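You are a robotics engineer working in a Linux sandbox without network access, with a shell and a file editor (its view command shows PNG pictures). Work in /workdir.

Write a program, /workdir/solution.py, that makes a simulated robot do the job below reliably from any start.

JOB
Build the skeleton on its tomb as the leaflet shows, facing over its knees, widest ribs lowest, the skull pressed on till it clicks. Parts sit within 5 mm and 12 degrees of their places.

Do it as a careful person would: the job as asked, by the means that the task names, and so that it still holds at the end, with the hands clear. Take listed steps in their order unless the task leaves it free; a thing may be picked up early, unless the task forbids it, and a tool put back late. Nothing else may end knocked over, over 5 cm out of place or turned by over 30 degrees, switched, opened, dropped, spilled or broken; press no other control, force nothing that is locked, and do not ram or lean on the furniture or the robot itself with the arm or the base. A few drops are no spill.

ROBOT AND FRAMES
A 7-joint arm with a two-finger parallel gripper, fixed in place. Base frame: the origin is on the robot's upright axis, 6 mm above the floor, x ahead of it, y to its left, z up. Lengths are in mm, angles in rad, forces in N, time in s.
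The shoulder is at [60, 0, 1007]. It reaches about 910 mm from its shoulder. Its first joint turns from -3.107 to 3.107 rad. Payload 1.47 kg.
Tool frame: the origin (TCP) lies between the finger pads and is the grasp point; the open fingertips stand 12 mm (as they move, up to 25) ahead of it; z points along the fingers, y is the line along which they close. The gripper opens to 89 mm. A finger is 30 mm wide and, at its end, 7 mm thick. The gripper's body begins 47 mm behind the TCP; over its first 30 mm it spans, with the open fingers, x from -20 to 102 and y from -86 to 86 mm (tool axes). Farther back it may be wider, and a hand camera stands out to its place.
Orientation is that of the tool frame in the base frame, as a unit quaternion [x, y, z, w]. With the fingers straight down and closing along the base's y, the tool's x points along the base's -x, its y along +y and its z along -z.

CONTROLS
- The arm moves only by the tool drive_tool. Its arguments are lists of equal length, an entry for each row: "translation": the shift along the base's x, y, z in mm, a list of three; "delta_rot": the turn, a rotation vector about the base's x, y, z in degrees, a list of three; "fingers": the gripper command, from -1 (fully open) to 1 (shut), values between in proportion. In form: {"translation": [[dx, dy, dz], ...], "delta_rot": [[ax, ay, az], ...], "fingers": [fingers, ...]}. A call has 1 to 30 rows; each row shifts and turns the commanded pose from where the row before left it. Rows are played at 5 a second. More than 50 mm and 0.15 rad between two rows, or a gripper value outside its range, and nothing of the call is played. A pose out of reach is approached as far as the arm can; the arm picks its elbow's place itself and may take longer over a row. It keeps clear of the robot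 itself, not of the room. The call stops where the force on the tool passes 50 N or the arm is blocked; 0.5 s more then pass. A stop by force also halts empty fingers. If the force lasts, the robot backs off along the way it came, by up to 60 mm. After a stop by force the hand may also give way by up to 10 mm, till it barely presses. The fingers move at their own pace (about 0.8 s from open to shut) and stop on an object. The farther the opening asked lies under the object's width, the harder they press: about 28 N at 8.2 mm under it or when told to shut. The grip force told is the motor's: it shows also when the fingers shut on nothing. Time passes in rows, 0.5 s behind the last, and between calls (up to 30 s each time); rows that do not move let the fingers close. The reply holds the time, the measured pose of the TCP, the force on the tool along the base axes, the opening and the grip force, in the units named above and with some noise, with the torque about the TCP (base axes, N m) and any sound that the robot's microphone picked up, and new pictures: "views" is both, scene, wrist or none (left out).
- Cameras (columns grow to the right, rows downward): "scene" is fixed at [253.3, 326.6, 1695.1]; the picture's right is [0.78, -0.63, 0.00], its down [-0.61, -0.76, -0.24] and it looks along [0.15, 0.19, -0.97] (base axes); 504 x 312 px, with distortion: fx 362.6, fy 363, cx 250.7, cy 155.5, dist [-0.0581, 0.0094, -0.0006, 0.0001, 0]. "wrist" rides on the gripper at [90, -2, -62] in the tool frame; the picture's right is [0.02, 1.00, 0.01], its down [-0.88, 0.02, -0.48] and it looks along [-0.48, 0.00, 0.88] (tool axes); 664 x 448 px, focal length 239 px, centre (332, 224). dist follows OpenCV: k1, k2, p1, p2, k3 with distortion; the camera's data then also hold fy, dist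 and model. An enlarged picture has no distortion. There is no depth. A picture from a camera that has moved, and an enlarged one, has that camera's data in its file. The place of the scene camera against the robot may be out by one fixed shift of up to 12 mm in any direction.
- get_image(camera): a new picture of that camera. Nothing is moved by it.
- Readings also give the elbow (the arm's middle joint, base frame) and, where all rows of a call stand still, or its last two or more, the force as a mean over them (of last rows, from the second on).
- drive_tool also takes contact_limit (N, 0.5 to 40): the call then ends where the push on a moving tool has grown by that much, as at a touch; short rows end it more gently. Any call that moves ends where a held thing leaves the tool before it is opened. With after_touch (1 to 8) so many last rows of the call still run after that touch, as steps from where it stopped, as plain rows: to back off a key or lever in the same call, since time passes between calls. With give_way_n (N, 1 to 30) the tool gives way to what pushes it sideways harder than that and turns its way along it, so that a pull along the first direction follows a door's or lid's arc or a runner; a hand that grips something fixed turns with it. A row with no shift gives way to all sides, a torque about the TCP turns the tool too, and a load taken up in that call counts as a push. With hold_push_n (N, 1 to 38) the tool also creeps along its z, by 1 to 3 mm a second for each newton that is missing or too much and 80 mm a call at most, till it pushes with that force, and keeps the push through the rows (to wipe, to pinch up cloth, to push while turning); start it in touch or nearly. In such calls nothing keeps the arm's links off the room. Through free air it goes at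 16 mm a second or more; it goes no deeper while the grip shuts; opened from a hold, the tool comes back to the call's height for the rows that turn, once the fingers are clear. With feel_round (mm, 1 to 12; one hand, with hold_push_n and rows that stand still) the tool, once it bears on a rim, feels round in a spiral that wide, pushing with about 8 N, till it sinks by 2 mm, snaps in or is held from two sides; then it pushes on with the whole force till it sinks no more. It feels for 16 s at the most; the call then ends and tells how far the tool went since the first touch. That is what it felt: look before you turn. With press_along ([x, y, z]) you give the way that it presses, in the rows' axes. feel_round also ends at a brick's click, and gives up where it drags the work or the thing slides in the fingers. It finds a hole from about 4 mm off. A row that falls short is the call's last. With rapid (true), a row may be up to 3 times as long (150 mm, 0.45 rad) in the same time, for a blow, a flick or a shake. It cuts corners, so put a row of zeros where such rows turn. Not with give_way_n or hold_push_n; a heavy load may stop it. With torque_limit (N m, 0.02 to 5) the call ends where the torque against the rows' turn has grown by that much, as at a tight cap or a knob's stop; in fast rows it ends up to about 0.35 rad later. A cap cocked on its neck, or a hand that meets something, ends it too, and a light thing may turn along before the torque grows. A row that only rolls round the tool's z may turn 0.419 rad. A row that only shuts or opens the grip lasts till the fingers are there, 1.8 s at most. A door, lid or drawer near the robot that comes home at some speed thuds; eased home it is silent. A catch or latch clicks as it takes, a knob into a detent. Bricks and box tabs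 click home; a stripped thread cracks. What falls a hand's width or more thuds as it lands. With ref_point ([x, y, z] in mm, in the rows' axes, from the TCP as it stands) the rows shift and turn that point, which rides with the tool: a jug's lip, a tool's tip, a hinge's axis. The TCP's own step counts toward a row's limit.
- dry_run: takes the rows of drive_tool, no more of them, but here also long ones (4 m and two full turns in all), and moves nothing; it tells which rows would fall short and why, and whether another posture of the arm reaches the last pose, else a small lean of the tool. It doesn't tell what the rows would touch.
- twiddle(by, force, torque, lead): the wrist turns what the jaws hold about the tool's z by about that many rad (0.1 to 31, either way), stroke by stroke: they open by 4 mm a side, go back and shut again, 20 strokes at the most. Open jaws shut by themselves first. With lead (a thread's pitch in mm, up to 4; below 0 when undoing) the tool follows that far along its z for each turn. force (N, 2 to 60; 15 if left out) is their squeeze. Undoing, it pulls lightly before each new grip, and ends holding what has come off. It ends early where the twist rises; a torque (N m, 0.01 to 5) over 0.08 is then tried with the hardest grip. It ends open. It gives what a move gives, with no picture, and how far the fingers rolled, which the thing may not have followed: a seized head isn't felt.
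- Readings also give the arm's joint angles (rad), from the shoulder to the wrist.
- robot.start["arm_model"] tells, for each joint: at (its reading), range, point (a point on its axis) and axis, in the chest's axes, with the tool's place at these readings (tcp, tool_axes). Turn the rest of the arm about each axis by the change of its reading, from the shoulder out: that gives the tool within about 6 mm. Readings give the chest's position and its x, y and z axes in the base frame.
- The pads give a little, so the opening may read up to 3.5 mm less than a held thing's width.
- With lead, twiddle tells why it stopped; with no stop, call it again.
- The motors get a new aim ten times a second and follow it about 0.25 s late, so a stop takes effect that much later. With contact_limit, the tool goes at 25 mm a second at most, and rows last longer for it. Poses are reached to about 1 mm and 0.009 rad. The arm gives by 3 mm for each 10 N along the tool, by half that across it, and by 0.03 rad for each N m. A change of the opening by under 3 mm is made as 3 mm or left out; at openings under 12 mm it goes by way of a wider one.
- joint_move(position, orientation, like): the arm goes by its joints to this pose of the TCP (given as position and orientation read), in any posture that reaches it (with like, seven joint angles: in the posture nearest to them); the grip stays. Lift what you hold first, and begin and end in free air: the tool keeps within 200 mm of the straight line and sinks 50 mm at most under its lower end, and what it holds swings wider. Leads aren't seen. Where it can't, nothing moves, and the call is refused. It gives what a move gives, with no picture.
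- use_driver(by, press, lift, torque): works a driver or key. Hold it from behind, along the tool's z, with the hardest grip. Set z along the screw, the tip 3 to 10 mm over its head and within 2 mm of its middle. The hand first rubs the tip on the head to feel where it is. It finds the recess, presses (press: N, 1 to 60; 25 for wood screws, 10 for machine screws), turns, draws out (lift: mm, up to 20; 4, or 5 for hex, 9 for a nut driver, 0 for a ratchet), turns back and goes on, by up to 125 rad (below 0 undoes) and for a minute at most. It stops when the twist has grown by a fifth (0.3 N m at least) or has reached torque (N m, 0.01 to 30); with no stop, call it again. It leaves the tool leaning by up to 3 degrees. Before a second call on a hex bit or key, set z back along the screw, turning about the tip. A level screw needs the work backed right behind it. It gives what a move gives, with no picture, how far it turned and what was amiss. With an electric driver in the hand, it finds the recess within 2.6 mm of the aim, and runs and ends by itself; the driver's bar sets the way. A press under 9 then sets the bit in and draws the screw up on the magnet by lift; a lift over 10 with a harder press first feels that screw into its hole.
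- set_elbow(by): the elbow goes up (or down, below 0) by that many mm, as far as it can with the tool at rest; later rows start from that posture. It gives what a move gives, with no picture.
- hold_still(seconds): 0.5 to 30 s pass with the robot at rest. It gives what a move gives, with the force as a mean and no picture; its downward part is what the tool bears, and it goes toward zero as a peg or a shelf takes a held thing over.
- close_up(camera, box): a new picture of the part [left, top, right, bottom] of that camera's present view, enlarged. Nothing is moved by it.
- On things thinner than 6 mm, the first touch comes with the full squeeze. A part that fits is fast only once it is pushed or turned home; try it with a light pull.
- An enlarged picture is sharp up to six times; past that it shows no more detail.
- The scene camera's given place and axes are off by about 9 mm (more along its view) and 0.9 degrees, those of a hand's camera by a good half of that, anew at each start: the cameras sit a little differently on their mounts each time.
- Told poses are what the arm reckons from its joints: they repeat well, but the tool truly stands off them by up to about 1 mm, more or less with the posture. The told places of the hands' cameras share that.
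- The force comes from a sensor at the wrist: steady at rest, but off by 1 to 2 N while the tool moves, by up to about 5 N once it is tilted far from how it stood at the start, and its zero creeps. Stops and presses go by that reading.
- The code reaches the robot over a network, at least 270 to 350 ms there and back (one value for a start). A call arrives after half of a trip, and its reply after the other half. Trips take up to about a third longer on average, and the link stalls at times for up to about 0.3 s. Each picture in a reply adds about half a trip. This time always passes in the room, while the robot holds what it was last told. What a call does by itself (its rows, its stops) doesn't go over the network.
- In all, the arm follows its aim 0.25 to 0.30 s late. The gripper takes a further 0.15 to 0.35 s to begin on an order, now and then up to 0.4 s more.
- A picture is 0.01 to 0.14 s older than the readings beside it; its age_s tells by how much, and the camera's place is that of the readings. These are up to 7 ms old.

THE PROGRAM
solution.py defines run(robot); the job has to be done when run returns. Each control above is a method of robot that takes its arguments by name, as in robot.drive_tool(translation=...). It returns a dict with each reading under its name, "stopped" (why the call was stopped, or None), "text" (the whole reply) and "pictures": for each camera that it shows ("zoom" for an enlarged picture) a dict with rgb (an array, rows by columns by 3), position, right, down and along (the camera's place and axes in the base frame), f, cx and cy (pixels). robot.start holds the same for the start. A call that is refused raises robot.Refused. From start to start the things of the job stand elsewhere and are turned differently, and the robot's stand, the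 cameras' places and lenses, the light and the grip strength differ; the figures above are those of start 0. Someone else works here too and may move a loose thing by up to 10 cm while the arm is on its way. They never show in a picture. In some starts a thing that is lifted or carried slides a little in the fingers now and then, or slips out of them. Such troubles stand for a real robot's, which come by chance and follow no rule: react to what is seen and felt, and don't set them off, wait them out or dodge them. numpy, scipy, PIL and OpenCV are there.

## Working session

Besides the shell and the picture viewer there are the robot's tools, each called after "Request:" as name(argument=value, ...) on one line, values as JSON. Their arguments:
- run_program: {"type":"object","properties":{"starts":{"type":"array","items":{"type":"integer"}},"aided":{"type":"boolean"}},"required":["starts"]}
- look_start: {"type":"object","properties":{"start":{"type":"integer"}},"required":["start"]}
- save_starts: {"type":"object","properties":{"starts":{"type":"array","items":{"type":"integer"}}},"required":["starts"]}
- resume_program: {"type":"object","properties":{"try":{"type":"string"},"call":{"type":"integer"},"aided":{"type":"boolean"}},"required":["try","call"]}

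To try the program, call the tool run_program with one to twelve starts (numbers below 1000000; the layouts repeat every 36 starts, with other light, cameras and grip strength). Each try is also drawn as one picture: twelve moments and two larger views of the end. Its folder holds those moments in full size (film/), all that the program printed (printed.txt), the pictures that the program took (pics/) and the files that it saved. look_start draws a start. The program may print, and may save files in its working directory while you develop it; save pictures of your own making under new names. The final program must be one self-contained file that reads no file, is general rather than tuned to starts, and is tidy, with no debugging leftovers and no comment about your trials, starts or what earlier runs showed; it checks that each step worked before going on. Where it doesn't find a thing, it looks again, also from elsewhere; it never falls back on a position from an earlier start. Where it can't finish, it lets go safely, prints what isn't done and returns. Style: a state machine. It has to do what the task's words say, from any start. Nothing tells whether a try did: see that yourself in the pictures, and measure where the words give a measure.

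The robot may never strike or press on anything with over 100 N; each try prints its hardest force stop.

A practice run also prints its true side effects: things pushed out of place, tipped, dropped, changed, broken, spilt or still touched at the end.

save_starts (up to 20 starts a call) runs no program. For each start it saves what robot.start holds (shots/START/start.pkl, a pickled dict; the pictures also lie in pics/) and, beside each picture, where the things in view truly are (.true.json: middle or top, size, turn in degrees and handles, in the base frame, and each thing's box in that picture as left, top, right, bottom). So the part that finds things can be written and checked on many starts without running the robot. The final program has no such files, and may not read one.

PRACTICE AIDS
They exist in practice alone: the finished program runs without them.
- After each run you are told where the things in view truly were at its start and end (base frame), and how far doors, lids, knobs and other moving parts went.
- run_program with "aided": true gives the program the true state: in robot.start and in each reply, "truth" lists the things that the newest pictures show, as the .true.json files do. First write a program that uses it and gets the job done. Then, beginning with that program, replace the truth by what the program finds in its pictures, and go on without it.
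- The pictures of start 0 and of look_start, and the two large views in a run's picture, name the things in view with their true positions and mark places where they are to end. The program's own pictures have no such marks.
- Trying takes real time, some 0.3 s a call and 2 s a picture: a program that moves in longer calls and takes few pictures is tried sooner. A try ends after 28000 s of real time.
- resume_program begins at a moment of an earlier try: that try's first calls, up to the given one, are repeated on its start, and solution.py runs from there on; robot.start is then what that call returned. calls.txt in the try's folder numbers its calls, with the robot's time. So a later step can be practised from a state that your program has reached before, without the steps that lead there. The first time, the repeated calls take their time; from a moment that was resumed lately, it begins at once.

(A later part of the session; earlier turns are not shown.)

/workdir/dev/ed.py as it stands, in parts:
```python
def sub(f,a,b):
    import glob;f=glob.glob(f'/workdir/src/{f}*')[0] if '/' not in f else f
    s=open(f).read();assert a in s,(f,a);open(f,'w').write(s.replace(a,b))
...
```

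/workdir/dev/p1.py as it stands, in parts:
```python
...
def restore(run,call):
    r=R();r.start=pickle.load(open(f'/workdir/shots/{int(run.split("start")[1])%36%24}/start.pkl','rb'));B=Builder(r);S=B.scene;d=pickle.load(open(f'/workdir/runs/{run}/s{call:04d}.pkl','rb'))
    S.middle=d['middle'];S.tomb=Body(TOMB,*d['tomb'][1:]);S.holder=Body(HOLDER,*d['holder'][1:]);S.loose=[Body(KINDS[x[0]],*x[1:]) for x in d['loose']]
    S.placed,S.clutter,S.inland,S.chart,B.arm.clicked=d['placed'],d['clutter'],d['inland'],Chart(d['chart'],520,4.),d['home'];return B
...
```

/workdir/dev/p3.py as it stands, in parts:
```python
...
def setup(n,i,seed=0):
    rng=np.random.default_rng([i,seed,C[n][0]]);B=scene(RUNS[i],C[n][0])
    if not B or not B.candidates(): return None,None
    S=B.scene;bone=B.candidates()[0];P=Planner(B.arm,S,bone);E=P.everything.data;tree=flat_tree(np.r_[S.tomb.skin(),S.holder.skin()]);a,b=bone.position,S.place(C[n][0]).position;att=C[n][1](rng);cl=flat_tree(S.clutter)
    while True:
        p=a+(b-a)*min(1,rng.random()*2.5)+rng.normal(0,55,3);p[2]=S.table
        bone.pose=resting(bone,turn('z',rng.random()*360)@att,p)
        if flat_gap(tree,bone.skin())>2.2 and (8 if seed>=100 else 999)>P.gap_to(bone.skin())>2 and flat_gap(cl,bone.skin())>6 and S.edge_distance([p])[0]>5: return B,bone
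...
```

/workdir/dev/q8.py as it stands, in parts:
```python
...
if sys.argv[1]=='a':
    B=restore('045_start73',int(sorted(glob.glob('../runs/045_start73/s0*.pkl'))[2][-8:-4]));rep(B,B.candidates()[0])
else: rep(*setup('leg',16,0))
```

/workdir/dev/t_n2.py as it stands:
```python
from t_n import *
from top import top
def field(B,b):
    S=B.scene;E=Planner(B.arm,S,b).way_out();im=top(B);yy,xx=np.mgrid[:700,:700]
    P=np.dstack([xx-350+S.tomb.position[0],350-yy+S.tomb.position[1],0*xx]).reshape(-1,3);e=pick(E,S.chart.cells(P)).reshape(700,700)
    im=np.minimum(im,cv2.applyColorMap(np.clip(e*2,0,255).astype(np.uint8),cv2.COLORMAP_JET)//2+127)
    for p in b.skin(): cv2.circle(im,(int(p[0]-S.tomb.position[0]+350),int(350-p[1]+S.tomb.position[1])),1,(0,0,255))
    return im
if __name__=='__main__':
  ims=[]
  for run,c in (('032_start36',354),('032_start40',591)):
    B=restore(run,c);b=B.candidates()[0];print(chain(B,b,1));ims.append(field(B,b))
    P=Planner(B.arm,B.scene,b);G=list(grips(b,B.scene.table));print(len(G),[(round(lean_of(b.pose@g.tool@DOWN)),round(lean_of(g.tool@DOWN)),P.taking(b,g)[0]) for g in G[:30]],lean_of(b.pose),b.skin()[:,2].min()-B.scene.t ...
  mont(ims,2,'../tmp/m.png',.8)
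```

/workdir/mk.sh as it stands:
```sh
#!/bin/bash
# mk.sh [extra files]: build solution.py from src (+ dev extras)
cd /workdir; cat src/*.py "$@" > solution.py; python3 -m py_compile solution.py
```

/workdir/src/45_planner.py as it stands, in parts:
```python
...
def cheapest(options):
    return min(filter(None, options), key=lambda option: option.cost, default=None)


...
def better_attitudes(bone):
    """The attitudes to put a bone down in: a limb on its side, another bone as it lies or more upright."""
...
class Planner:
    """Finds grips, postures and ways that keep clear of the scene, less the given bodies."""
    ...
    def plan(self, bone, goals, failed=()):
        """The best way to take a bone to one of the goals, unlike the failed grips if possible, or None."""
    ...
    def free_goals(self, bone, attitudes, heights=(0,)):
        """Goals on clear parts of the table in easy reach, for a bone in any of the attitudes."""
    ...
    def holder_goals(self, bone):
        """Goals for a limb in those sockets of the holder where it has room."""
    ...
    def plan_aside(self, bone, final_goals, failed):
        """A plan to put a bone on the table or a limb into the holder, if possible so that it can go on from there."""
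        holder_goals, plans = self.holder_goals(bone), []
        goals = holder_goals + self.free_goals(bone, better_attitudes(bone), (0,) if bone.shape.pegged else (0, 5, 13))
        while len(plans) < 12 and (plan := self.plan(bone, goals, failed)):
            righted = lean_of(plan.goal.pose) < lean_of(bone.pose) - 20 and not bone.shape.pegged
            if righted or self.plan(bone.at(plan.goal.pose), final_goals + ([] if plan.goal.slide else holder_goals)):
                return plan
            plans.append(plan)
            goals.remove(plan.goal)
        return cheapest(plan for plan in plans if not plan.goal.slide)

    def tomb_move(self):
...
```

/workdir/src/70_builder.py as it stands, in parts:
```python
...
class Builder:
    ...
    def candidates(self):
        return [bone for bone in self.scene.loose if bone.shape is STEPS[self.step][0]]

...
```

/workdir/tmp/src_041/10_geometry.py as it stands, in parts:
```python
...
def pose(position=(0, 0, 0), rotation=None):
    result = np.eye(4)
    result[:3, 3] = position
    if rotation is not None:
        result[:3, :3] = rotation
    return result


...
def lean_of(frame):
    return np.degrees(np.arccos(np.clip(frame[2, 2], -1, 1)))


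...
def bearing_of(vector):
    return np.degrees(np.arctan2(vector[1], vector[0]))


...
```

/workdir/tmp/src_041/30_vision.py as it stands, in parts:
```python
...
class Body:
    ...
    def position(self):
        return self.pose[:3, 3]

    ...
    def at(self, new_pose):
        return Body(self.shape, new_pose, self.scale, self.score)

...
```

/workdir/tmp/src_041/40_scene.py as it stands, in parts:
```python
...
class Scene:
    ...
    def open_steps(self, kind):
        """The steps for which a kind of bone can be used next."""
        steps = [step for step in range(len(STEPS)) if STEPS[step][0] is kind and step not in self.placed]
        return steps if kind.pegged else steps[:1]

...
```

```bash
cd /workdir/dev && cat t_n.py && cat p1.py && cat > q9.py <<'E'
from p3 import *
import time
def rep(B,bone):
    S=B.scene;P=Planner(B.arm,S,bone);H=P.holder_goals(bone);F=[g for st in S.open_steps(bone.shape) for g in B.goals(st)]
    print('bone',bone.position.round(),round(bearing_of(bone.pose[:,2])),bone.pose[2,:3].round(2),'H',len(H))
    goals=H+P.free_goals(bone,better_attitudes(bone));t0=time.time()
    while (plan:=P.plan(bone,goals)):
        on=P.plan(bone.at(plan.goal.pose),F+([] if plan.goal.slide else H))
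        print(' ',plan.goal.pose[:2,3].round(),round(bearing_of(plan.goal.pose[:,2])),plan.goal.slide,round(plan.cost,1),on and (round(on.cost,1),on.goal.step),round(time.time()-t0),flush=True)
        goals.remove(plan.goal)
if sys.argv[1]=='a':
    B=restore('045_start73',int(sys.argv[2]));rep(B,B.candidates()[0])
else: rep(*setup('leg',16,0))
E
ls ../runs/045_start73/*.pkl; (timeout 500 python3 q9.py a 269 > ../tmp/qa.txt 2>&1 & timeout 500 python3 q9.py a 285 > ../tmp/qb.txt 2>&1 & timeout 500 python3 q9.py b > ../tmp/qc.txt 2>&1 & wait); tail -n 40 ../tmp/q[abc].txt; nproc
```

```text
from p1 import *
def chain(B,bone,n=6):
    S=B.scene;out=[];t0=time.time()
    while len(out)<n:
        try:
            r=B.choose()
            if r is State.NUDGE:
                t=time.time();b,top,u,v,sw=B.plan_nudge();d=(v-u)[:3,3];b.pose=pose(d-unit(d)*(0 if top else 12))@b.pose;out.append(f'{"D" if top else "P"}{norm(d):.0f}@{lean_of(u@DOWN):.0f}'+(f'({time.time()-t:.0f}s)' if time.time()-t>10 else ''));continue
            p=B.plan;l=f'{lean_of(p.bone.pose@p.grip.tool@DOWN):.0f}/{lean_of(p.goal.pose@p.grip.tool@DOWN):.0f}'
            if p.goal.step is not None: out.append('ok'+l);break
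            p.bone.pose=p.goal.pose;out.append(('H' if p.goal.slide else 'A')+l)
            if not p.bone.shape.pegged:
                q=p.bone;L=lean_of(q.pose);m=q.middle;m[2]=S.table;out[-1]+=f'>{L:.0f}'+('^' if q.skin()[:,2].min()>S.table+3 else '')
                if L>.1: q.pose=resting(q,turn_about(m,unit(np.cross(q.pose[:3,2],UP))*(L-90*round(L/90))*1.)@q.pose,m)
        except Setback as e: out.append('NOWAY');break
    return ' '.join(out)+(f' {time.time()-t0:.0f}s' if time.time()-t0>15 else '')
if __name__=='__main__':
  for run,c in (('032_start36',354),('032_start43',279),('032_start40',591),('032_start40',492)):
    B=restore(run,c);b=B.candidates()[0];print(run,chain(B,b),b.middle,B.plan and B.plan.aside)
# offline planning on the true layouts
from lib import *
N={'pelvis':PELVIS,'vertebra':VERTEBRA,'wide rib ring':WIDE_RIBS,'middle rib ring':MIDDLE_RIBS,'narrow rib ring':NARROW_RIBS,'shoulder bone':SHOULDERS,'skull':SKULL}
class R: Refused=KeyError
def make(s):
    r=R();r.start=pickle.load(open(f'/workdir/shots/{s}/start.pkl','rb'));B=Builder(r);S=B.scene;TT=truth(s);T={t['name']:t for t in TT}
    if 'stone tomb' not in T: return None
    t=T['stone tomb'];z=t['foot_top_z'][0];k=t['size'][2]/179;S.middle[2]=z
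    S.tomb=Body(TOMB,standing([*t['centre'][:2],z],t['yaw']),k)
    def body(kind,t,zz):
        sk=kind.skin()*k;c=(sk.min(0)+sk.max(0))/2*[1,1,0]
        return Body(kind,standing([*t['centre'][:2],zz],t['yaw'])@pose(-c),k)
    S.loose=[body(N[t['name']],t,z) for t in TT if t['name'] in N]
    legs=[body(LEG,t,z+70*k) for t in TT if t['name']=='skeleton leg']
    if len(legs)<2: return None
    P=legs[0].pose.copy();P[:3,3]=(legs[0].position+legs[1].position)/2
    S.holder=Body(HOLDER,P@shift(0,44*k-2,-70*k),k)
    S.loose+=[Body(kd,S.holder.pose@pose(np.array(p)*k)@(turn('x',3.3) if kd is LEG else turn('y',3.3)),k) for kd,p in zip((LEG,LEG,ARM,ARM),HOLDER_SOCKETS)]
    S.chart=Chart(S.middle,520,4.);P=S.points();S.inland=ndimage.distance_transform_edt(ndimage.binary_dilation(S.chart.hull(P),iterations=8))*4
    return B
def restore(run,call):
    r=R();r.start=pickle.load(open(f'/workdir/shots/{int(run.split("start")[1])%36%24}/start.pkl','rb'));B=Builder(r);S=B.scene;d=pickle.load(open(f'/workdir/runs/{run}/s{call:04d}.pkl','rb'))
    S.middle=d['middle'];S.tomb=Body(TOMB,*d['tomb'][1:]);S.holder=Body(HOLDER,*d['holder'][1:]);S.loose=[Body(KINDS[x[0]],*x[1:]) for x in d['loose']]
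    S.placed,S.clutter,S.inland,S.chart,B.arm.clicked=d['placed'],d['clutter'],d['inland'],Chart(d['chart'],520,4.),d['home'];return B
if __name__=='__main__':
  for s in map(int,sys.argv[1:]):
    B=make(s)
    if not B: print(s,'incomplete');continue
    S=B.scene;out=[];t0=time.time()
    out.append(f'r{B.arm.model.reach(S.tomb.point(POST)):.0f}');B.surveyor.survey=lambda:0;first=B.survey();B.skull_home=B.arm.clicked=True
    while B.step<12 and len(out)<20:
        st=B.step
        try:
            r=first if first is State.MOVE_TOMB else B.choose();first=None
            if r is State.MOVE_TOMB:
                a,b=Planner(B.arm,S,S.tomb).tomb_move();o=S.tomb.pose;S.tomb.pose=b@inv(a)@o;out.append(f'TOMB({distance(o,S.tomb.pose):.0f},{norm(rotation_between(a,b)):.0f},s{S.scale:.2f})');continue
            if r is State.NUDGE: b,_,u,v,_=B.plan_nudge();b.pose=pose((v-u)[:3,3]*.8)@b.pose;out.append('NUDGE');continue
            if r is not State.APPROACH: out.append(r.name);raise Setback('')
            p=B.plan
            if not p.goal.slide: p.bone.pose=p.goal.pose;out.append('ASIDE:'+p.bone.shape.name[:4]);continue
            S.loose.remove(p.bone);st=p.goal.step
            out.append(f'{lean_of(p.goal.pose@p.grip.tool@DOWN):.0f}/{tip_reach(p.grip.width)-p.grip.middle[2]:.0f}'+(f'/{p.cost:.0f}' if p.cost>3.5 else '')+('D' if p.goal.cost else '')+('s' if p.pick_swivel or p.place_swivel else ''))
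        except Setback as e: out.append('NOWAY' if 'way' in str(e) else str(e))
        S.placed[st]=inv(S.tomb.pose)@S.place(st).pose
    print(s,*out,f'{time.time()-t0:.0f}s',flush=True)
../runs/045_start73/f001.pkl
../runs/045_start73/f002.pkl
../runs/045_start73/f003.pkl
../runs/045_start73/f004.pkl
../runs/045_start73/f005.pkl
../runs/045_start73/f006.pkl
../runs/045_start73/f007.pkl
../runs/045_start73/f008.pkl
../runs/045_start73/f009.pkl
../runs/045_start73/f010.pkl
../runs/045_start73/f011.pkl
../runs/045_start73/f012.pkl
../runs/045_start73/f013.pkl
../runs/045_start73/f014.pkl
../runs/045_start73/f015.pkl
../runs/045_start73/f016.pkl
../runs/045_start73/f017.pkl
../runs/045_start73/f018.pkl
../runs/045_start73/f019.pkl
../runs/045_start73/f020.pkl
../runs/045_start73/f021.pkl
../runs/045_start73/f022.pkl
../runs/045_start73/f023.pkl
../runs/045_start73/f024.pkl
../runs/045_start73/f025.pkl
../runs/045_start73/f026.pkl
../runs/045_start73/f027.pkl
../runs/045_start73/f028.pkl
../runs/045_start73/f029.pkl
../runs/045_start73/f030.pkl
../runs/045_start73/f031.pkl
../runs/045_start73/f032.pkl
../runs/045_start73/f033.pkl
../runs/045_start73/f034.pkl
../runs/045_start73/f035.pkl
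../runs/045_start73/f036.pkl
../runs/045_start73/f037.pkl
../runs/045_start73/f038.pkl
../runs/045_start73/f039.pkl
../runs/045_start73/f040.pkl
../runs/045_start73/f041.pkl
../runs/045_start73/f042.pkl
../runs/045_start73/f043.pkl
../runs/045_start73/f044.pkl
../runs/045_start73/f045.pkl
../runs/045_start73/f046.pkl
../runs/045_start73/f047.pkl
../runs/045_start73/f048.pkl
../runs/045_start73/f049.pkl
../runs/045_start73/f050.pkl
../runs/045_start73/f051.pkl
../runs/045_start73/f052.pkl
../runs/045_start73/f053.pkl
../runs/045_start73/f054.pkl
../runs/045_start73/f055.pkl
../runs/045_start73/f056.pkl
../runs/045_start73/f057.pkl
../runs/045_start73/f058.pkl
../runs/045_start73/f059.pkl
../runs/045_start73/f060.pkl
../runs/045_start73/f061.pkl
../runs/045_start73/f062.pkl
../runs/045_start73/f063.pkl
../runs/045_start73/f064.pkl
../runs/045_start73/f065.pkl
../runs/045_start73/f066.pkl
../runs/045_start73/f067.pkl
../runs/045_start73/f068.pkl
../runs/045_start73/f069.pkl
../runs/045_start73/f070.pkl
../runs/045_start73/f071.pkl
../runs/045_start73/f072.pkl
../runs/045_start73/f073.pkl
../runs/045_start73/f074.pkl
../runs/045_start73/f075.pkl
../runs/045_start73/f076.pkl
../runs/045_start73/f077.pkl
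../runs/045_start73/f078.pkl
../runs/045_start73/f079.pkl
../runs/045_start73/f080.pkl
../runs/045_start73/f081.pkl
../runs/045_start73/f082.pkl
../runs/045_start73/f083.pkl
../runs/045_start73/f084.pkl
../runs/045_start73/f085.pkl
../runs/045_start73/f086.pkl
../runs/045_start73/f087.pkl
../runs/045_start73/f088.pkl
../runs/045_start73/f089.pkl
../runs/045_start73/f090.pkl
../runs/045_start73/f091.pkl
../runs/045_start73/f092.pkl
../runs/045_start73/f093.pkl
../runs/045_start73/f094.pkl
../runs/045_start73/f095.pkl
../runs/045_start73/f096.pkl
../runs/045_start73/f097.pkl
../runs/045_start73/f098.pkl
../runs/045_start73/f099.pkl
../runs/045_start73/f100.pkl
../runs/045_start73/f1000.pkl
../runs/045_start73/f1001.pkl
../runs/045_start73/f1002.pkl
../runs/045_start73/f1003.pkl
../runs/045_start73/f1004.pkl
../runs/045_start73/f1005.pkl
../runs/045_start73/f1006.pkl
../runs/045_start73/f1007.pkl
../runs/045_start73/f1008.pkl
../runs/045_start73/f1009.pkl
../runs/045_start73/f101.pkl
../runs/045_start73/f1010.pkl
../runs/045_start73/f1011.pkl
../runs/045_start73/f1012.pkl
../runs/045_start73/f1013.pkl
../runs/045_start73/f1014.pkl
../runs/045_start73/f1015.pkl
../runs/045_start73/f1016.pkl
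../runs/045_start73/f1017.pkl
../runs/045_start73/f1018.pkl
../runs/045_start73/f1019.pkl
../runs/045_start73/f102.pkl
../runs/045_start73/f1020.pkl
../runs/045_start73/f1021.pkl
../runs/045_start73/f1022.pkl
../runs/045_start73/f1023.pkl
../runs/045_start73/f1024.pkl
../runs/045_start73/f1025.pkl
../runs/045_start73/f1026.pkl
../runs/045_start73/f1027.pkl
../runs/045_start73/f1028.pkl
../runs/045_start73/f1029.pkl
../runs/045_start73/f103.pkl
../runs/045_start73/f1030.pkl
../runs/045_start73/f1031.pkl
../runs/045_start73/f1032.pkl
../runs/045_start73/f1033.pkl
../runs/045_start73/f1034.pkl
../runs/045_start73/f1035.pkl
../runs/045_start73/f1036.pkl
../runs/045_start73/f1037.pkl
../runs/045_start73/f1038.pkl
../runs/045_start73/f1039.pkl
../runs/045_start73/f104.pkl
../runs/045_start73/f1040.pkl
../runs/045_start73/f1041.pkl
../runs/045_start73/f1042.pkl
../runs/045_start73/f1043.pkl
../runs/045_start73/f1044.pkl
../runs/045_start73/f1045.pkl
../runs/045_start73/f1046.pkl
../runs/045_start73/f1047.pkl
../runs/045_start73/f1048.pkl
../runs/045_start73/f1049.pkl
../runs/045_start73/f105.pkl
../runs/045_start73/f1050.pkl
../runs/045_start73/f1051.pkl
../runs/045_start73/f1052.pkl
../runs/045_start73/f1053.pkl
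../runs/045_start73/f1054.pkl
../runs/045_start73/f1055.pkl
../runs/045_start73/f1056.pkl
../runs/045_start73/f1057.pkl
../runs/045_start73/f1058.pkl
../runs/045_start73/f1059.pkl
../runs/045_start73/f106.pkl
../runs/045_start73/f1060.pkl
../runs/045_start73/f1061.pkl
../runs/045_start73/f1062.pkl
../runs/045_start73/f1063.pkl
../runs/045_start73/f1064.pkl
../runs/045_start73/f1065.pkl
../runs/045_start73/f1066.pkl
../runs/045_start73/f1067.pkl
../runs/045_start73/f1068.pkl
../runs/045_start73/f1069.pkl
../runs/045_start73/f107.pkl
../runs/045_start73/f1070.pkl
../runs/045_start73/f1071.pkl
../runs/045_start73/f1072.pkl
../runs/045_start73/f1073.pkl
../runs/045_start73/f1074.pkl
../runs/045_start73/f1075.pkl
../runs/045_start73/f1076.pkl
../runs/045_start73/f1077.pkl
../runs/045_start73/f1078.pkl
../runs/045_start73/f1079.pkl
../runs/045_start73/f108.pkl
../runs/045_start73/f1080.pkl
../runs/045_start73/f1081.pkl
../runs/045_start73/f1082.pkl
../runs/045_start73/f1083.pkl
../runs/045_start73/f1084.pkl
../runs/045_start73/f1085.pkl
../runs/045_start73/f1086.pkl
../runs/045_start73/f1087.pkl
../runs/045_start73/f1088.pkl
../runs/045_start73/f1089.pkl
../runs/045_start73/f109.pkl
../runs/045_start73/f1090.pkl
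../runs/045_start73/f1091.pkl
../runs/045_start73/f1092.pkl
../runs/045_start73/f1093.pkl
../runs/045_start73/f1094.pkl
../runs/045_start73/f1095.pkl
../runs/045_start73/f1096.pkl
../runs/045_start73/f1097.pkl
../runs/045_start73/f1098.pkl
../runs/045_start73/f1099.pkl
../runs/045_start73/f110.pkl
../runs/045_start73/f1100.pkl
../runs/045_start73/f1101.pkl
../runs/045_start73/f1102.pkl
../runs/045_start73/f1103.pkl
../runs/045_start73/f1104.pkl
../runs/045_start73/f1105.pkl
../runs/045_start73/f1106.pkl
../runs/045_start73/f1107.pkl
../runs/045_start73/f1108.pkl
../runs/045_start73/f1109.pkl
../runs/045_start73/f111.pkl
../runs/045_start73/f1110.pkl
../runs/045_start73/f1111.pkl
../runs/045_start73/f1112.pkl
../runs/045_start73/f1113.pkl
../runs/045_start73/f1114.pkl
../runs/045_start73/f1115.pkl
../runs/045_start73/f1116.pkl
../runs/045_start73/f1117.pkl
../runs/045_start73/f1118.pkl
../runs/045_start73/f1119.pkl
../runs/045_start73/f112.pkl
../runs/045_start73/f1120.pkl
../runs/045_start73/f1121.pkl
../runs/045_start73/f1122.pkl
../runs/045_start73/f1123.pkl
../runs/045_start73/f1124.pkl
../runs/045_start73/f1125.pkl
../runs/045_start73/f1126.pkl
../runs/045_start73/f1127.pkl
../runs/045_start73/f1128.pkl
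../runs/045_start73/f1129.pkl
../runs/045_start73/f113.pkl
../runs/045_start73/f1130.pkl
../runs/045_start73/f1131.pkl
../runs/045_start73/f1132.pkl
../runs/045_start73/f1133.pkl
../runs/045_start73/f1134.pkl
../runs/045_start73/f1135.pkl
../runs/045_start73/f1136.pkl
../runs/045_start73/f1137.pkl
../runs/045_start73/f1138.pkl
../runs/045_start73/f1139.pkl
../runs/045_start73/f114.pkl
../runs/045_start73/f1140.pkl
../runs/045_start73/f1141.pkl
../runs/045_start73/f1142.pkl
../runs/045_start73/f1143.pkl
../runs/045_start73/f1144.pkl
../runs/045_start73/f1145.pkl
../runs/045_start73/f1146.pkl
../runs/045_start73/f1147.pkl
../runs/045_start73/f1148.pkl
../runs/045_start73/f1149.pkl
../runs/045_start73/f115.pkl
../runs/045_start73/f1150.pkl
../runs/045_start73/f1151.pkl
../runs/045_start73/f1152.pkl
../runs/045_start73/f1153.pkl
../runs/045_start73/f1154.pkl
../runs/045_start73/f1155.pkl
../runs/045_start73/f1156.pkl
../runs/045_start73/f1157.pkl
../runs/045_start73/f1158.pkl
../runs/045_start73/f1159.pkl
../runs/045_start73/f116.pkl
../runs/045_start73/f1160.pkl
../runs/045_start73/f1161.pkl
../runs/045_start73/f1162.pkl
../runs/045_start73/f1163.pkl
../runs/045_start73/f1164.pkl
../runs/045_start73/f1165.pkl
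../runs/045_start73/f1166.pkl
../runs/045_start73/f1167.pkl
../runs/045_start73/f1168.pkl
../runs/045_start73/f1169.pkl
../runs/045_start73/f117.pkl
../runs/045_start73/f1170.pkl
../runs/045_start73/f1171.pkl
../runs/045_start73/f1172.pkl
../runs/045_start73/f1173.pkl
../runs/045_start73/f1174.pkl
../runs/045_start73/f1175.pkl
../runs/045_start73/f1176.pkl
../runs/045_start73/f1177.pkl
../runs/045_start73/f1178.pkl
../runs/045_start73/f1179.pkl
../runs/045_start73/f118.pkl
../runs/045_start73/f1180.pkl
../runs/045_start73/f1181.pkl
../runs/045_start73/f1182.pkl
../runs/045_start73/f1183.pkl
../runs/045_start73/f1184.pkl
../runs/045_start73/f1185.pkl
../runs/045_start73/f1186.pkl
../runs/045_start73/f1187.pkl
../runs/045_start73/f1188.pkl
../runs/045_start73/f1189.pkl
../runs/045_start73/f119.pkl
../runs/045_start73/f1190.pkl
../runs/045_start73/f1191.pkl
../runs/045_start73/f1192.pkl
../runs/045_start73/f1193.pkl
../runs/045_start73/f1194.pkl
../runs/045_start73/f1195.pkl
../runs/045_start73/f1196.pkl
../runs/045_start73/f1197.pkl
../runs/045_start73/f1198.pkl
../runs/045_start73/f1199.pkl
../runs/045_start73/f120.pkl
../runs/045_start73/f1200.pkl
../runs/045_start73/f1201.pkl
../runs/045_start73/f1202.pkl
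../runs/045_start73/f1203.pkl
../runs/045_start73/f1204.pkl
../runs/045_start73/f1205.pkl
../runs/045_start73/f1206.pkl
../runs/045_start73/f1207.pkl
../runs/045_start73/f1208.pkl
../runs/045_start73/f1209.pkl
../runs/045_start73/f121.pkl
../runs/045_start73/f1210.pkl
../runs/045_start73/f1211.pkl
../runs/045_start73/f1212.pkl
../runs/045_start73/f1213.pkl
../runs/045_start73/f1214.pkl
../runs/045_start73/f1215.pkl
../runs/045_start73/f1216.pkl
../runs/045_start73/f1217.pkl
../runs/045_start73/f1218.pkl
../runs/045_start73/f1219.pkl
../runs/045_start73/f122.pkl
../runs/045_start73/f1220.pkl
../runs/045_start73/f1221.pkl
../runs/045_start73/f1222.pkl
../runs/045_start73/f1223.pkl
../runs/045_start73/f1224.pkl
../runs/045_start73/f1225.pkl
../runs/045_start73/f1226.pkl
< truncated lines 414-1983 >
...5_start73/f583.pkl
../runs/045_start73/f584.pkl
../runs/045_start73/f585.pkl
../runs/045_start73/f586.pkl
../runs/045_start73/f587.pkl
../runs/045_start73/f588.pkl
../runs/045_start73/f589.pkl
../runs/045_start73/f590.pkl
../runs/045_start73/f591.pkl
../runs/045_start73/f592.pkl
../runs/045_start73/f593.pkl
../runs/045_start73/f594.pkl
../runs/045_start73/f595.pkl
../runs/045_start73/f596.pkl
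../runs/045_start73/f597.pkl
../runs/045_start73/f598.pkl
../runs/045_start73/f599.pkl
../runs/045_start73/f600.pkl
../runs/045_start73/f601.pkl
../runs/045_start73/f602.pkl
../runs/045_start73/f603.pkl
../runs/045_start73/f604.pkl
../runs/045_start73/f605.pkl
../runs/045_start73/f606.pkl
../runs/045_start73/f607.pkl
../runs/045_start73/f608.pkl
../runs/045_start73/f609.pkl
../runs/045_start73/f610.pkl
../runs/045_start73/f611.pkl
../runs/045_start73/f612.pkl
../runs/045_start73/f613.pkl
../runs/045_start73/f614.pkl
../runs/045_start73/f615.pkl
../runs/045_start73/f616.pkl
../runs/045_start73/f617.pkl
../runs/045_start73/f618.pkl
../runs/045_start73/f619.pkl
../runs/045_start73/f620.pkl
../runs/045_start73/f621.pkl
../runs/045_start73/f622.pkl
../runs/045_start73/f623.pkl
../runs/045_start73/f624.pkl
../runs/045_start73/f625.pkl
../runs/045_start73/f626.pkl
../runs/045_start73/f627.pkl
../runs/045_start73/f628.pkl
../runs/045_start73/f629.pkl
../runs/045_start73/f630.pkl
../runs/045_start73/f631.pkl
../runs/045_start73/f632.pkl
../runs/045_start73/f633.pkl
../runs/045_start73/f634.pkl
../runs/045_start73/f635.pkl
../runs/045_start73/f636.pkl
../runs/045_start73/f637.pkl
../runs/045_start73/f638.pkl
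../runs/045_start73/f639.pkl
../runs/045_start73/f640.pkl
../runs/045_start73/f641.pkl
../runs/045_start73/f642.pkl
../runs/045_start73/f643.pkl
../runs/045_start73/f644.pkl
../runs/045_start73/f645.pkl
../runs/045_start73/f646.pkl
../runs/045_start73/f647.pkl
../runs/045_start73/f648.pkl
../runs/045_start73/f649.pkl
../runs/045_start73/f650.pkl
../runs/045_start73/f651.pkl
../runs/045_start73/f652.pkl
../runs/045_start73/f653.pkl
../runs/045_start73/f654.pkl
../runs/045_start73/f655.pkl
../runs/045_start73/f656.pkl
../runs/045_start73/f657.pkl
../runs/045_start73/f658.pkl
../runs/045_start73/f659.pkl
../runs/045_start73/f660.pkl
../runs/045_start73/f661.pkl
../runs/045_start73/f662.pkl
../runs/045_start73/f663.pkl
../runs/045_start73/f664.pkl
../runs/045_start73/f665.pkl
../runs/045_start73/f666.pkl
../runs/045_start73/f667.pkl
../runs/045_start73/f668.pkl
../runs/045_start73/f669.pkl
../runs/045_start73/f670.pkl
../runs/045_start73/f671.pkl
../runs/045_start73/f672.pkl
../runs/045_start73/f673.pkl
../runs/045_start73/f674.pkl
../runs/045_start73/f675.pkl
../runs/045_start73/f676.pkl
../runs/045_start73/f677.pkl
../runs/045_start73/f678.pkl
../runs/045_start73/f679.pkl
../runs/045_start73/f680.pkl
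../runs/045_start73/f681.pkl
../runs/045_start73/f682.pkl
../runs/045_start73/f683.pkl
../runs/045_start73/f684.pkl
../runs/045_start73/f685.pkl
../runs/045_start73/f686.pkl
../runs/045_start73/f687.pkl
../runs/045_start73/f688.pkl
../runs/045_start73/f689.pkl
../runs/045_start73/f690.pkl
../runs/045_start73/f691.pkl
../runs/045_start73/f692.pkl
../runs/045_start73/f693.pkl
../runs/045_start73/f694.pkl
../runs/045_start73/f695.pkl
../runs/045_start73/f696.pkl
../runs/045_start73/f697.pkl
../runs/045_start73/f698.pkl
../runs/045_start73/f699.pkl
../runs/045_start73/f700.pkl
../runs/045_start73/f701.pkl
../runs/045_start73/f702.pkl
../runs/045_start73/f703.pkl
../runs/045_start73/f704.pkl
../runs/045_start73/f705.pkl
../runs/045_start73/f706.pkl
../runs/045_start73/f707.pkl
../runs/045_start73/f708.pkl
../runs/045_start73/f709.pkl
../runs/045_start73/f710.pkl
../runs/045_start73/f711.pkl
../runs/045_start73/f712.pkl
../runs/045_start73/f713.pkl
../runs/045_start73/f714.pkl
../runs/045_start73/f715.pkl
../runs/045_start73/f716.pkl
../runs/045_start73/f717.pkl
../runs/045_start73/f718.pkl
../runs/045_start73/f719.pkl
../runs/045_start73/f720.pkl
../runs/045_start73/f721.pkl
../runs/045_start73/f722.pkl
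../runs/045_start73/f723.pkl
../runs/045_start73/f724.pkl
../runs/045_start73/f725.pkl
../runs/045_start73/f726.pkl
../runs/045_start73/f727.pkl
../runs/045_start73/f728.pkl
../runs/045_start73/f729.pkl
../runs/045_start73/f730.pkl
../runs/045_start73/f731.pkl
../runs/045_start73/f732.pkl
../runs/045_start73/f733.pkl
../runs/045_start73/f734.pkl
../runs/045_start73/f735.pkl
../runs/045_start73/f736.pkl
../runs/045_start73/f737.pkl
../runs/045_start73/f738.pkl
../runs/045_start73/f739.pkl
../runs/045_start73/f740.pkl
../runs/045_start73/f741.pkl
../runs/045_start73/f742.pkl
../runs/045_start73/f743.pkl
../runs/045_start73/f744.pkl
../runs/045_start73/f745.pkl
../runs/045_start73/f746.pkl
../runs/045_start73/f747.pkl
../runs/045_start73/f748.pkl
../runs/045_start73/f749.pkl
../runs/045_start73/f750.pkl
../runs/045_start73/f751.pkl
../runs/045_start73/f752.pkl
../runs/045_start73/f753.pkl
../runs/045_start73/f754.pkl
../runs/045_start73/f755.pkl
../runs/045_start73/f756.pkl
../runs/045_start73/f757.pkl
../runs/045_start73/f758.pkl
../runs/045_start73/f759.pkl
../runs/045_start73/f760.pkl
../runs/045_start73/f761.pkl
../runs/045_start73/f762.pkl
../runs/045_start73/f763.pkl
../runs/045_start73/f764.pkl
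../runs/045_start73/f765.pkl
../runs/045_start73/f766.pkl
../runs/045_start73/f767.pkl
../runs/045_start73/f768.pkl
../runs/045_start73/f769.pkl
../runs/045_start73/f770.pkl
../runs/045_start73/f771.pkl
../runs/045_start73/f772.pkl
../runs/045_start73/f773.pkl
../runs/045_start73/f774.pkl
../runs/045_start73/f775.pkl
../runs/045_start73/f776.pkl
../runs/045_start73/f777.pkl
../runs/045_start73/f778.pkl
../runs/045_start73/f779.pkl
../runs/045_start73/f780.pkl
../runs/045_start73/f781.pkl
../runs/045_start73/f782.pkl
../runs/045_start73/f783.pkl
../runs/045_start73/f784.pkl
../runs/045_start73/f785.pkl
../runs/045_start73/f786.pkl
../runs/045_start73/f787.pkl
../runs/045_start73/f788.pkl
../runs/045_start73/f789.pkl
../runs/045_start73/f790.pkl
../runs/045_start73/f791.pkl
../runs/045_start73/f792.pkl
../runs/045_start73/f793.pkl
../runs/045_start73/f794.pkl
../runs/045_start73/f795.pkl
../runs/045_start73/f796.pkl
../runs/045_start73/f797.pkl
../runs/045_start73/f798.pkl
../runs/045_start73/f799.pkl
../runs/045_start73/f800.pkl
../runs/045_start73/f801.pkl
../runs/045_start73/f802.pkl
../runs/045_start73/f803.pkl
../runs/045_start73/f804.pkl
../runs/045_start73/f805.pkl
../runs/045_start73/f806.pkl
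../runs/045_start73/f807.pkl
../runs/045_start73/f808.pkl
../runs/045_start73/f809.pkl
../runs/045_start73/f810.pkl
../runs/045_start73/f811.pkl
../runs/045_start73/f812.pkl
../runs/045_start73/f813.pkl
../runs/045_start73/f814.pkl
../runs/045_start73/f815.pkl
../runs/045_start73/f816.pkl
../runs/045_start73/f817.pkl
../runs/045_start73/f818.pkl
../runs/045_start73/f819.pkl
../runs/045_start73/f820.pkl
../runs/045_start73/f821.pkl
../runs/045_start73/f822.pkl
../runs/045_start73/f823.pkl
../runs/045_start73/f824.pkl
../runs/045_start73/f825.pkl
../runs/045_start73/f826.pkl
../runs/045_start73/f827.pkl
../runs/045_start73/f828.pkl
../runs/045_start73/f829.pkl
../runs/045_start73/f830.pkl
../runs/045_start73/f831.pkl
../runs/045_start73/f832.pkl
../runs/045_start73/f833.pkl
../runs/045_start73/f834.pkl
../runs/045_start73/f835.pkl
../runs/045_start73/f836.pkl
../runs/045_start73/f837.pkl
../runs/045_start73/f838.pkl
../runs/045_start73/f839.pkl
../runs/045_start73/f840.pkl
../runs/045_start73/f841.pkl
../runs/045_start73/f842.pkl
../runs/045_start73/f843.pkl
../runs/045_start73/f844.pkl
../runs/045_start73/f845.pkl
../runs/045_start73/f846.pkl
../runs/045_start73/f847.pkl
../runs/045_start73/f848.pkl
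../runs/045_start73/f849.pkl
../runs/045_start73/f850.pkl
../runs/045_start73/f851.pkl
../runs/045_start73/f852.pkl
../runs/045_start73/f853.pkl
../runs/045_start73/f854.pkl
../runs/045_start73/f855.pkl
../runs/045_start73/f856.pkl
../runs/045_start73/f857.pkl
../runs/045_start73/f858.pkl
../runs/045_start73/f859.pkl
../runs/045_start73/f860.pkl
../runs/045_start73/f861.pkl
../runs/045_start73/f862.pkl
../runs/045_start73/f863.pkl
../runs/045_start73/f864.pkl
../runs/045_start73/f865.pkl
../runs/045_start73/f866.pkl
../runs/045_start73/f867.pkl
../runs/045_start73/f868.pkl
../runs/045_start73/f869.pkl
../runs/045_start73/f870.pkl
../runs/045_start73/f871.pkl
../runs/045_start73/f872.pkl
../runs/045_start73/f873.pkl
../runs/045_start73/f874.pkl
../runs/045_start73/f875.pkl
../runs/045_start73/f876.pkl
../runs/045_start73/f877.pkl
../runs/045_start73/f878.pkl
../runs/045_start73/f879.pkl
../runs/045_start73/f880.pkl
../runs/045_start73/f881.pkl
../runs/045_start73/f882.pkl
../runs/045_start73/f883.pkl
../runs/045_start73/f884.pkl
../runs/045_start73/f885.pkl
../runs/045_start73/f886.pkl
../runs/045_start73/f887.pkl
../runs/045_start73/f888.pkl
../runs/045_start73/f889.pkl
../runs/045_start73/f890.pkl
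../runs/045_start73/f891.pkl
../runs/045_start73/f892.pkl
../runs/045_start73/f893.pkl
../runs/045_start73/f894.pkl
../runs/045_start73/f895.pkl
../runs/045_start73/f896.pkl
../runs/045_start73/f897.pkl
../runs/045_start73/f898.pkl
../runs/045_start73/f899.pkl
../runs/045_start73/f900.pkl
../runs/045_start73/f901.pkl
../runs/045_start73/f902.pkl
../runs/045_start73/f903.pkl
../runs/045_start73/f904.pkl
../runs/045_start73/f905.pkl
../runs/045_start73/f906.pkl
../runs/045_start73/f907.pkl
../runs/045_start73/f908.pkl
../runs/045_start73/f909.pkl
../runs/045_start73/f910.pkl
../runs/045_start73/f911.pkl
../runs/045_start73/f912.pkl
../runs/045_start73/f913.pkl
../runs/045_start73/f914.pkl
../runs/045_start73/f915.pkl
../runs/045_start73/f916.pkl
../runs/045_start73/f917.pkl
../runs/045_start73/f918.pkl
../runs/045_start73/f919.pkl
../runs/045_start73/f920.pkl
../runs/045_start73/f921.pkl
../runs/045_start73/f922.pkl
../runs/045_start73/f923.pkl
../runs/045_start73/f924.pkl
../runs/045_start73/f925.pkl
../runs/045_start73/f926.pkl
../runs/045_start73/f927.pkl
../runs/045_start73/f928.pkl
../runs/045_start73/f929.pkl
../runs/045_start73/f930.pkl
../runs/045_start73/f931.pkl
../runs/045_start73/f932.pkl
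../runs/045_start73/f933.pkl
../runs/045_start73/f934.pkl
../runs/045_start73/f935.pkl
../runs/045_start73/f936.pkl
../runs/045_start73/f937.pkl
../runs/045_start73/f938.pkl
../runs/045_start73/f939.pkl
../runs/045_start73/f940.pkl
../runs/045_start73/f941.pkl
../runs/045_start73/f942.pkl
../runs/045_start73/f943.pkl
../runs/045_start73/f944.pkl
../runs/045_start73/f945.pkl
../runs/045_start73/f946.pkl
../runs/045_start73/f947.pkl
../runs/045_start73/f948.pkl
../runs/045_start73/f949.pkl
../runs/045_start73/f950.pkl
../runs/045_start73/f951.pkl
../runs/045_start73/f952.pkl
../runs/045_start73/f953.pkl
../runs/045_start73/f954.pkl
../runs/045_start73/f955.pkl
../runs/045_start73/f956.pkl
../runs/045_start73/f957.pkl
../runs/045_start73/f958.pkl
../runs/045_start73/f959.pkl
../runs/045_start73/f960.pkl
../runs/045_start73/f961.pkl
../runs/045_start73/f962.pkl
../runs/045_start73/f963.pkl
../runs/045_start73/f964.pkl
../runs/045_start73/f965.pkl
../runs/045_start73/f966.pkl
../runs/045_start73/f967.pkl
../runs/045_start73/f968.pkl
../runs/045_start73/f969.pkl
../runs/045_start73/f970.pkl
../runs/045_start73/f971.pkl
../runs/045_start73/f972.pkl
../runs/045_start73/f973.pkl
../runs/045_start73/f974.pkl
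../runs/045_start73/f975.pkl
../runs/045_start73/f976.pkl
../runs/045_start73/f977.pkl
../runs/045_start73/f978.pkl
../runs/045_start73/f979.pkl
../runs/045_start73/f980.pkl
../runs/045_start73/f981.pkl
../runs/045_start73/f982.pkl
../runs/045_start73/f983.pkl
../runs/045_start73/f984.pkl
../runs/045_start73/f985.pkl
../runs/045_start73/f986.pkl
../runs/045_start73/f987.pkl
../runs/045_start73/f988.pkl
../runs/045_start73/f989.pkl
../runs/045_start73/f990.pkl
../runs/045_start73/f991.pkl
../runs/045_start73/f992.pkl
../runs/045_start73/f993.pkl
../runs/045_start73/f994.pkl
../runs/045_start73/f995.pkl
../runs/045_start73/f996.pkl
../runs/045_start73/f997.pkl
../runs/045_start73/f998.pkl
../runs/045_start73/f999.pkl
../runs/045_start73/round1.pkl
../runs/045_start73/round2.pkl
../runs/045_start73/s0269.pkl
../runs/045_start73/s0285.pkl
../runs/045_start73/s0301.pkl
../runs/045_start73/s0317.pkl
../runs/045_start73/s0333.pkl
../runs/045_start73/s0349.pkl
../runs/045_start73/s0365.pkl
../runs/045_start73/s0381.pkl
../runs/045_start73/s0397.pkl
../runs/045_start73/s0413.pkl
../runs/045_start73/s0429.pkl
../runs/045_start73/s0445.pkl
../runs/045_start73/s0461.pkl
../runs/045_start73/s0477.pkl
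../runs/045_start73/s0493.pkl
../runs/045_start73/s0509.pkl
../runs/045_start73/s0525.pkl
../runs/045_start73/s0541.pkl
../runs/045_start73/s0557.pkl
../runs/045_start73/s0573.pkl
../runs/045_start73/s0589.pkl
../runs/045_start73/s0605.pkl
==> ../tmp/qa.txt <==
bone [ 97. 525. 746.] -103 [ 1.    0.03 -0.  ] H 3
  [ 83. 520.] -103 0.0 15.4 (np.float64(16.8), None) 6
  [ 93. 550.] -148 0.0 15.5 None 11
  [ 97. 492.] -58 0.0 15.5 None 13
  [122. 564.] 167 0.0 15.7 None 18
  [151. 554.] 122 0.0 15.8 None 22
  [155. 496.] 32 0.0 15.8 None 25
  [165. 526.] 77 0.0 16.0 None 28
  [127. 482.] -13 0.0 16.5 None 33
  [ 23. 532.] -103 0.0 16.4 (np.float64(15.9), None) 38
  [ 33. 562.] -148 0.0 16.5 None 42
  [ 37. 504.] -58 0.0 16.5 (np.float64(15.9), None) 46
  [ 62. 576.] 167 0.0 16.7 None 49
  [ 91. 566.] 122 0.0 16.8 None 52
  [ 95. 508.] 32 0.0 16.8 None 54
  [105. 538.] 77 0.0 17.0 None 56
  [ 67. 494.] -13 0.0 17.5 None 59

==> ../tmp/qb.txt <==
bone [ 84. 521. 746.] -102 [ 1.    0.02 -0.01] H 3
  [ 79. 520.] -102 0.0 16.0 (np.float64(16.6), None) 10
  [ 89. 550.] -147 0.0 16.1 None 20
  [ 93. 492.] -57 0.0 16.1 None 26
  [117. 564.] 168 0.0 16.3 None 35
  [172. 654.] 0 13.92605515740013 16.5 (np.float64(1.0), 1) 41
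  [147. 554.] 123 0.0 16.4 None 48
  [151. 496.] 33 0.0 16.4 None 53
  [161. 526.] 78 0.0 16.6 None 56
  [123. 482.] -12 0.0 17.0 None 61
  [ 19. 532.] -102 0.0 17.0 (np.float64(16.0), None) 65
  [ 29. 562.] -147 0.0 17.1 None 70
  [ 33. 504.] -57 0.0 17.1 (np.float64(15.7), None) 74
  [ 57. 576.] 168 0.0 17.3 None 78
  [ 87. 566.] 123 0.0 17.4 None 82
  [ 91. 508.] 33 0.0 17.4 None 85
  [101. 538.] 78 0.0 17.6 None 89
  [ 63. 494.] -12 0.0 18.0 None 94

==> ../tmp/qc.txt <==
bone [539. 568. 759.] -95 [-1.  0.  0.] H 3
  [145. 591.] -95 0.0 16.0 (np.float64(21.1), None) 5
  [124. 569.] -140 0.0 16.2 None 9
  [144. 621.] -50 0.0 16.3 (np.float64(18.5), None) 13
  [122. 642.] -5 0.0 16.3 None 17
  [ 72. 589.] 130 0.0 16.5 None 19
  [ 92. 641.] 40 0.0 16.5 None 21
  [ 71. 620.] 85 0.0 16.6 None 23
  [137. 651.] -95 0.0 17.0 (np.float64(21.1), None) 28
  [ 93. 568.] 175 0.0 17.2 None 32
  [116. 629.] -140 0.0 17.2 None 35
  [136. 681.] -50 0.0 17.2 (np.float64(18.1), None) 40
  [114. 702.] -5 0.0 17.3 (np.float64(28.8), None) 44
  [ 64. 649.] 130 0.0 17.5 None 45
  [ 84. 701.] 40 0.0 17.5 None 46
  [ 63. 680.] 85 0.0 17.6 None 47
  [ 85. 628.] 175 0.0 18.2 None 50
2
```

```bash
cd /workdir/dev && cat ed.py && python3 - <<'E'
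from ed import *
sub('45','''        """A plan to put a bone on the table or a limb into the holder, if possible so that it can go on from there."""
        holder_goals, plans = self.holder_goals(bone), []
        goals = holder_goals + self.free_goals(bone, better_attitudes(bone), (0,) if bone.shape.pegged else (0, 5, 13))
        while len(plans) < 12 and (plan := self.plan(bone, goals, failed)):
            righted = lean_of(plan.goal.pose) < lean_of(bone.pose) - 20 and not bone.shape.pegged
            if righted or self.plan(bone.at(plan.goal.pose), final_goals + ([] if plan.goal.slide else holder_goals)):
                return plan
            plans.append(plan)
            goals.remove(plan.goal)
        return cheapest(plan for plan in plans if not plan.goal.slide)
''','''        """A plan to put a limb into the holder, else a bone on the table, if possible so that it can go on."""
        in_holder = self.holder_goals(bone)
        on_table = self.free_goals(bone, better_attitudes(bone), (0,) if bone.shape.pegged else (0, 5, 13))
        for goals, onward in ((list(in_holder), final_goals), (on_table, final_goals + in_holder)):
            plans = []
            while len(plans) < 16 and (plan := self.plan(bone, goals, failed)):
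                righted = lean_of(plan.goal.pose) < lean_of(bone.pose) - 20 and not bone.shape.pegged
                if righted or self.plan(bone.at(plan.goal.pose), onward):
                    return plan
                plans.append(plan)
                goals.remove(plan.goal)
        return cheapest(plans)
''')
E
cat pa.sh; cat x_res.py; (timeout 560 python3 p3.py 0 leg > ../tmp/qa.txt 2>&1 & timeout 560 python3 p3.py 0 arm > ../tmp/qb.txt 2>&1 & wait); cat ../tmp/q[ab].txt
```

```text
def sub(f,a,b):
    import glob;f=glob.glob(f'/workdir/src/{f}*')[0] if '/' not in f else f
    s=open(f).read();assert a in s,(f,a);open(f,'w').write(s.replace(a,b))
def span(f,a,b,new):
    import glob;f=glob.glob(f'/workdir/src/{f}*')[0] if '/' not in f else f
    s=open(f).read();i=s.index(a);j=s.index(b,i+1) if b else len(s);open(f,'w').write(s[:i]+new+s[j:])
cd /workdir/dev; (timeout 570 python3 p1.py 0 1 2 3 4 5 6 7 8 9 10 11 > ../tmp/a.txt &  timeout 570 python3 p1.py 12 13 14 15 16 17 18 19 20 21 22 23 > ../tmp/b.txt; wait); cat ../tmp/a.txt ../tmp/b.txt


# ======== practice only: go on from a moment with a fallen leg, stop after the legs
_sv=Builder.survey
def _sv2(self):
    if not self.surveyor.rounds:
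        self.surveyor.survey();self.scene.note_placed(0,self.scene.place(0))
    return _sv(self)
Builder.survey=_sv2
_c3=Builder.choose
Builder.choose=lambda self: State.DONE if self.step>1 else _c3(self)
_run3=run
def run(robot):
    robot.start['pictures']={c:robot.get_image(camera=c)['pictures'][c] for c in('scene','wrist')};_run3(robot)
leg 22 / 22 0: A0/0 H30/60 ok0/0 | 1: A0/0 ok60/30 | 2: H30/60 ok0/0 | 3: H35/55 ok0/0 | 4: A0/0 H30/60 ok5/5 | 5: H35/55 ok5/5 | 6: A0/0 ok55/35 | 7: A5/5 H30/60 ok0/0 | 8: H45/45 ok0/0 | 9: D84@0 H40/50 ok0/0 | 10: H30/60 ok0/0 | 11: H55/35 ok0/0 21s | 12: A35/35 H40/50 ok0/0 | 13: H30/60 ok0/0 | 14: H40/50 ok0/0 | 15: A0/0 H30/60 ok0/0 | 16: A5/5 H60/30 ok0/0 | 17: H40/50 ok5/5 | 18: A50/50 H30/60 ok0/0 | 19: A0/0 H40/50 ok0/0 | 20: A0/0 H35/55 ok0/0 | 21: A0/0 H40/50 ok0/0
arm 19 / 19 0: A0/0 ok30/61 | 2: A31/31 H30/61 ok0/1 | 3: D72@0 H30/61 ok15/15 | 4: D120@0 A0/0 ok30/61 | 5: A0/0 H35/56 ok0/0 | 6: D120@40(11s) D120@0 ok40/51 20s | 7: D120@0 ok40/52 | 12: A26/26 H35/56 ok0/1 | 13: H35/56 ok0/1 | 14: H60/32 ok30/29 23s | 15: H35/56 ok10/10 | 16: H40/51 ok0/1 | 18: A36/36 H35/56 ok5/5 | 21: D78@0(16s) A0/0 H40/51 ok0/1 18s
```

```bash
cd /workdir && ./mk.sh dev/dbg.py dev/x_res.py && cd dev && (nohup sh -c 'python3 p1.py 0 1 2 3 4 5 6 7 8 9 10 11 12 13 14 15 16 17 18 19 20 21 22 23 > ../tmp/a.txt 2>&1' >/dev/null 2>&1 &) ; df -h /workdir | tail -1
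```

```text
/dev/vda        252G   19G   63G  24% /
```

Request:
resume_program(try="039_start73", call=298, aided=true)

```text
start 73: the program ran to its end; ended at 1192 s after 366 calls; force stops 0; side effects: none; picture: runs/046_start73/film.png
truly, at the start (base frame, mm): stone tomb middle [257.0, 416.0, 831.0], turned -26.0 degrees; pelvis middle [435.0, 271.0, 746.0], turned 153.0 degrees; vertebra middle [447.0, 565.0, 741.0], turned -20.0 degrees; vertebra middle [235.0, 349.0, 741.0], turned 122.0 degrees; wide rib ring middle [539.0, 483.0, 743.0], turned -63.0 degrees; middle rib ring middle [471.0, 403.0, 743.0], turned 92.0 degrees; narrow rib ring middle [331.0, 322.0, 743.0], turned -84.0 degrees; shoulder bone middle [354.0, 515.0, 742.0], turned 61.0 degrees; skeleton leg middle [148.0, 626.0, 783.0], turned -46.0 degrees; skeleton arm middle [223.0, 668.0, 838.0], turned -46.0 degrees; skeleton leg middle [184.0, 589.0, 783.0], turned -46.0 degrees; skeleton arm middle [258.0, 701.0, 838.0], turned -46.0 degrees; skull middle [303.0, 544.0, 760.0], turned -134.0 degrees; limb holder middle [226.0, 665.0, 773.0], turned -46.0 degrees
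truly, at the end (base frame, mm): stone tomb middle [257.0, 416.0, 831.0], turned -26.0 degrees; pelvis middle [435.0, 271.0, 746.0], turned 153.0 degrees; vertebra middle [447.0, 565.0, 741.0], turned -20.0 degrees; vertebra middle [16.0, 604.0, 741.0], turned 122.0 degrees; wide rib ring middle [539.0, 483.0, 743.0], turned -63.0 degrees; middle rib ring middle [471.0, 403.0, 743.0], turned 92.0 degrees; narrow rib ring middle [331.0, 322.0, 743.0], turned -84.0 degrees; shoulder bone middle [354.0, 515.0, 742.0], turned 61.0 degrees; skeleton leg middle [255.0, 360.0, 783.0], turned -26.0 degrees; skeleton arm middle [221.0, 670.0, 838.0], turned -48.0 degrees; skeleton leg middle [215.0, 379.0, 783.0], turned -26.0 degrees; skeleton arm middle [256.0, 702.0, 838.0], turned -48.0 degrees; skull middle [303.0, 544.0, 760.0], turned -134.0 degrees; limb holder middle [224.0, 667.0, 773.0], turned -48.0 degrees; pumpkin knob middle [134.0, 716.0, 750.0], turned -172.0 degrees
```

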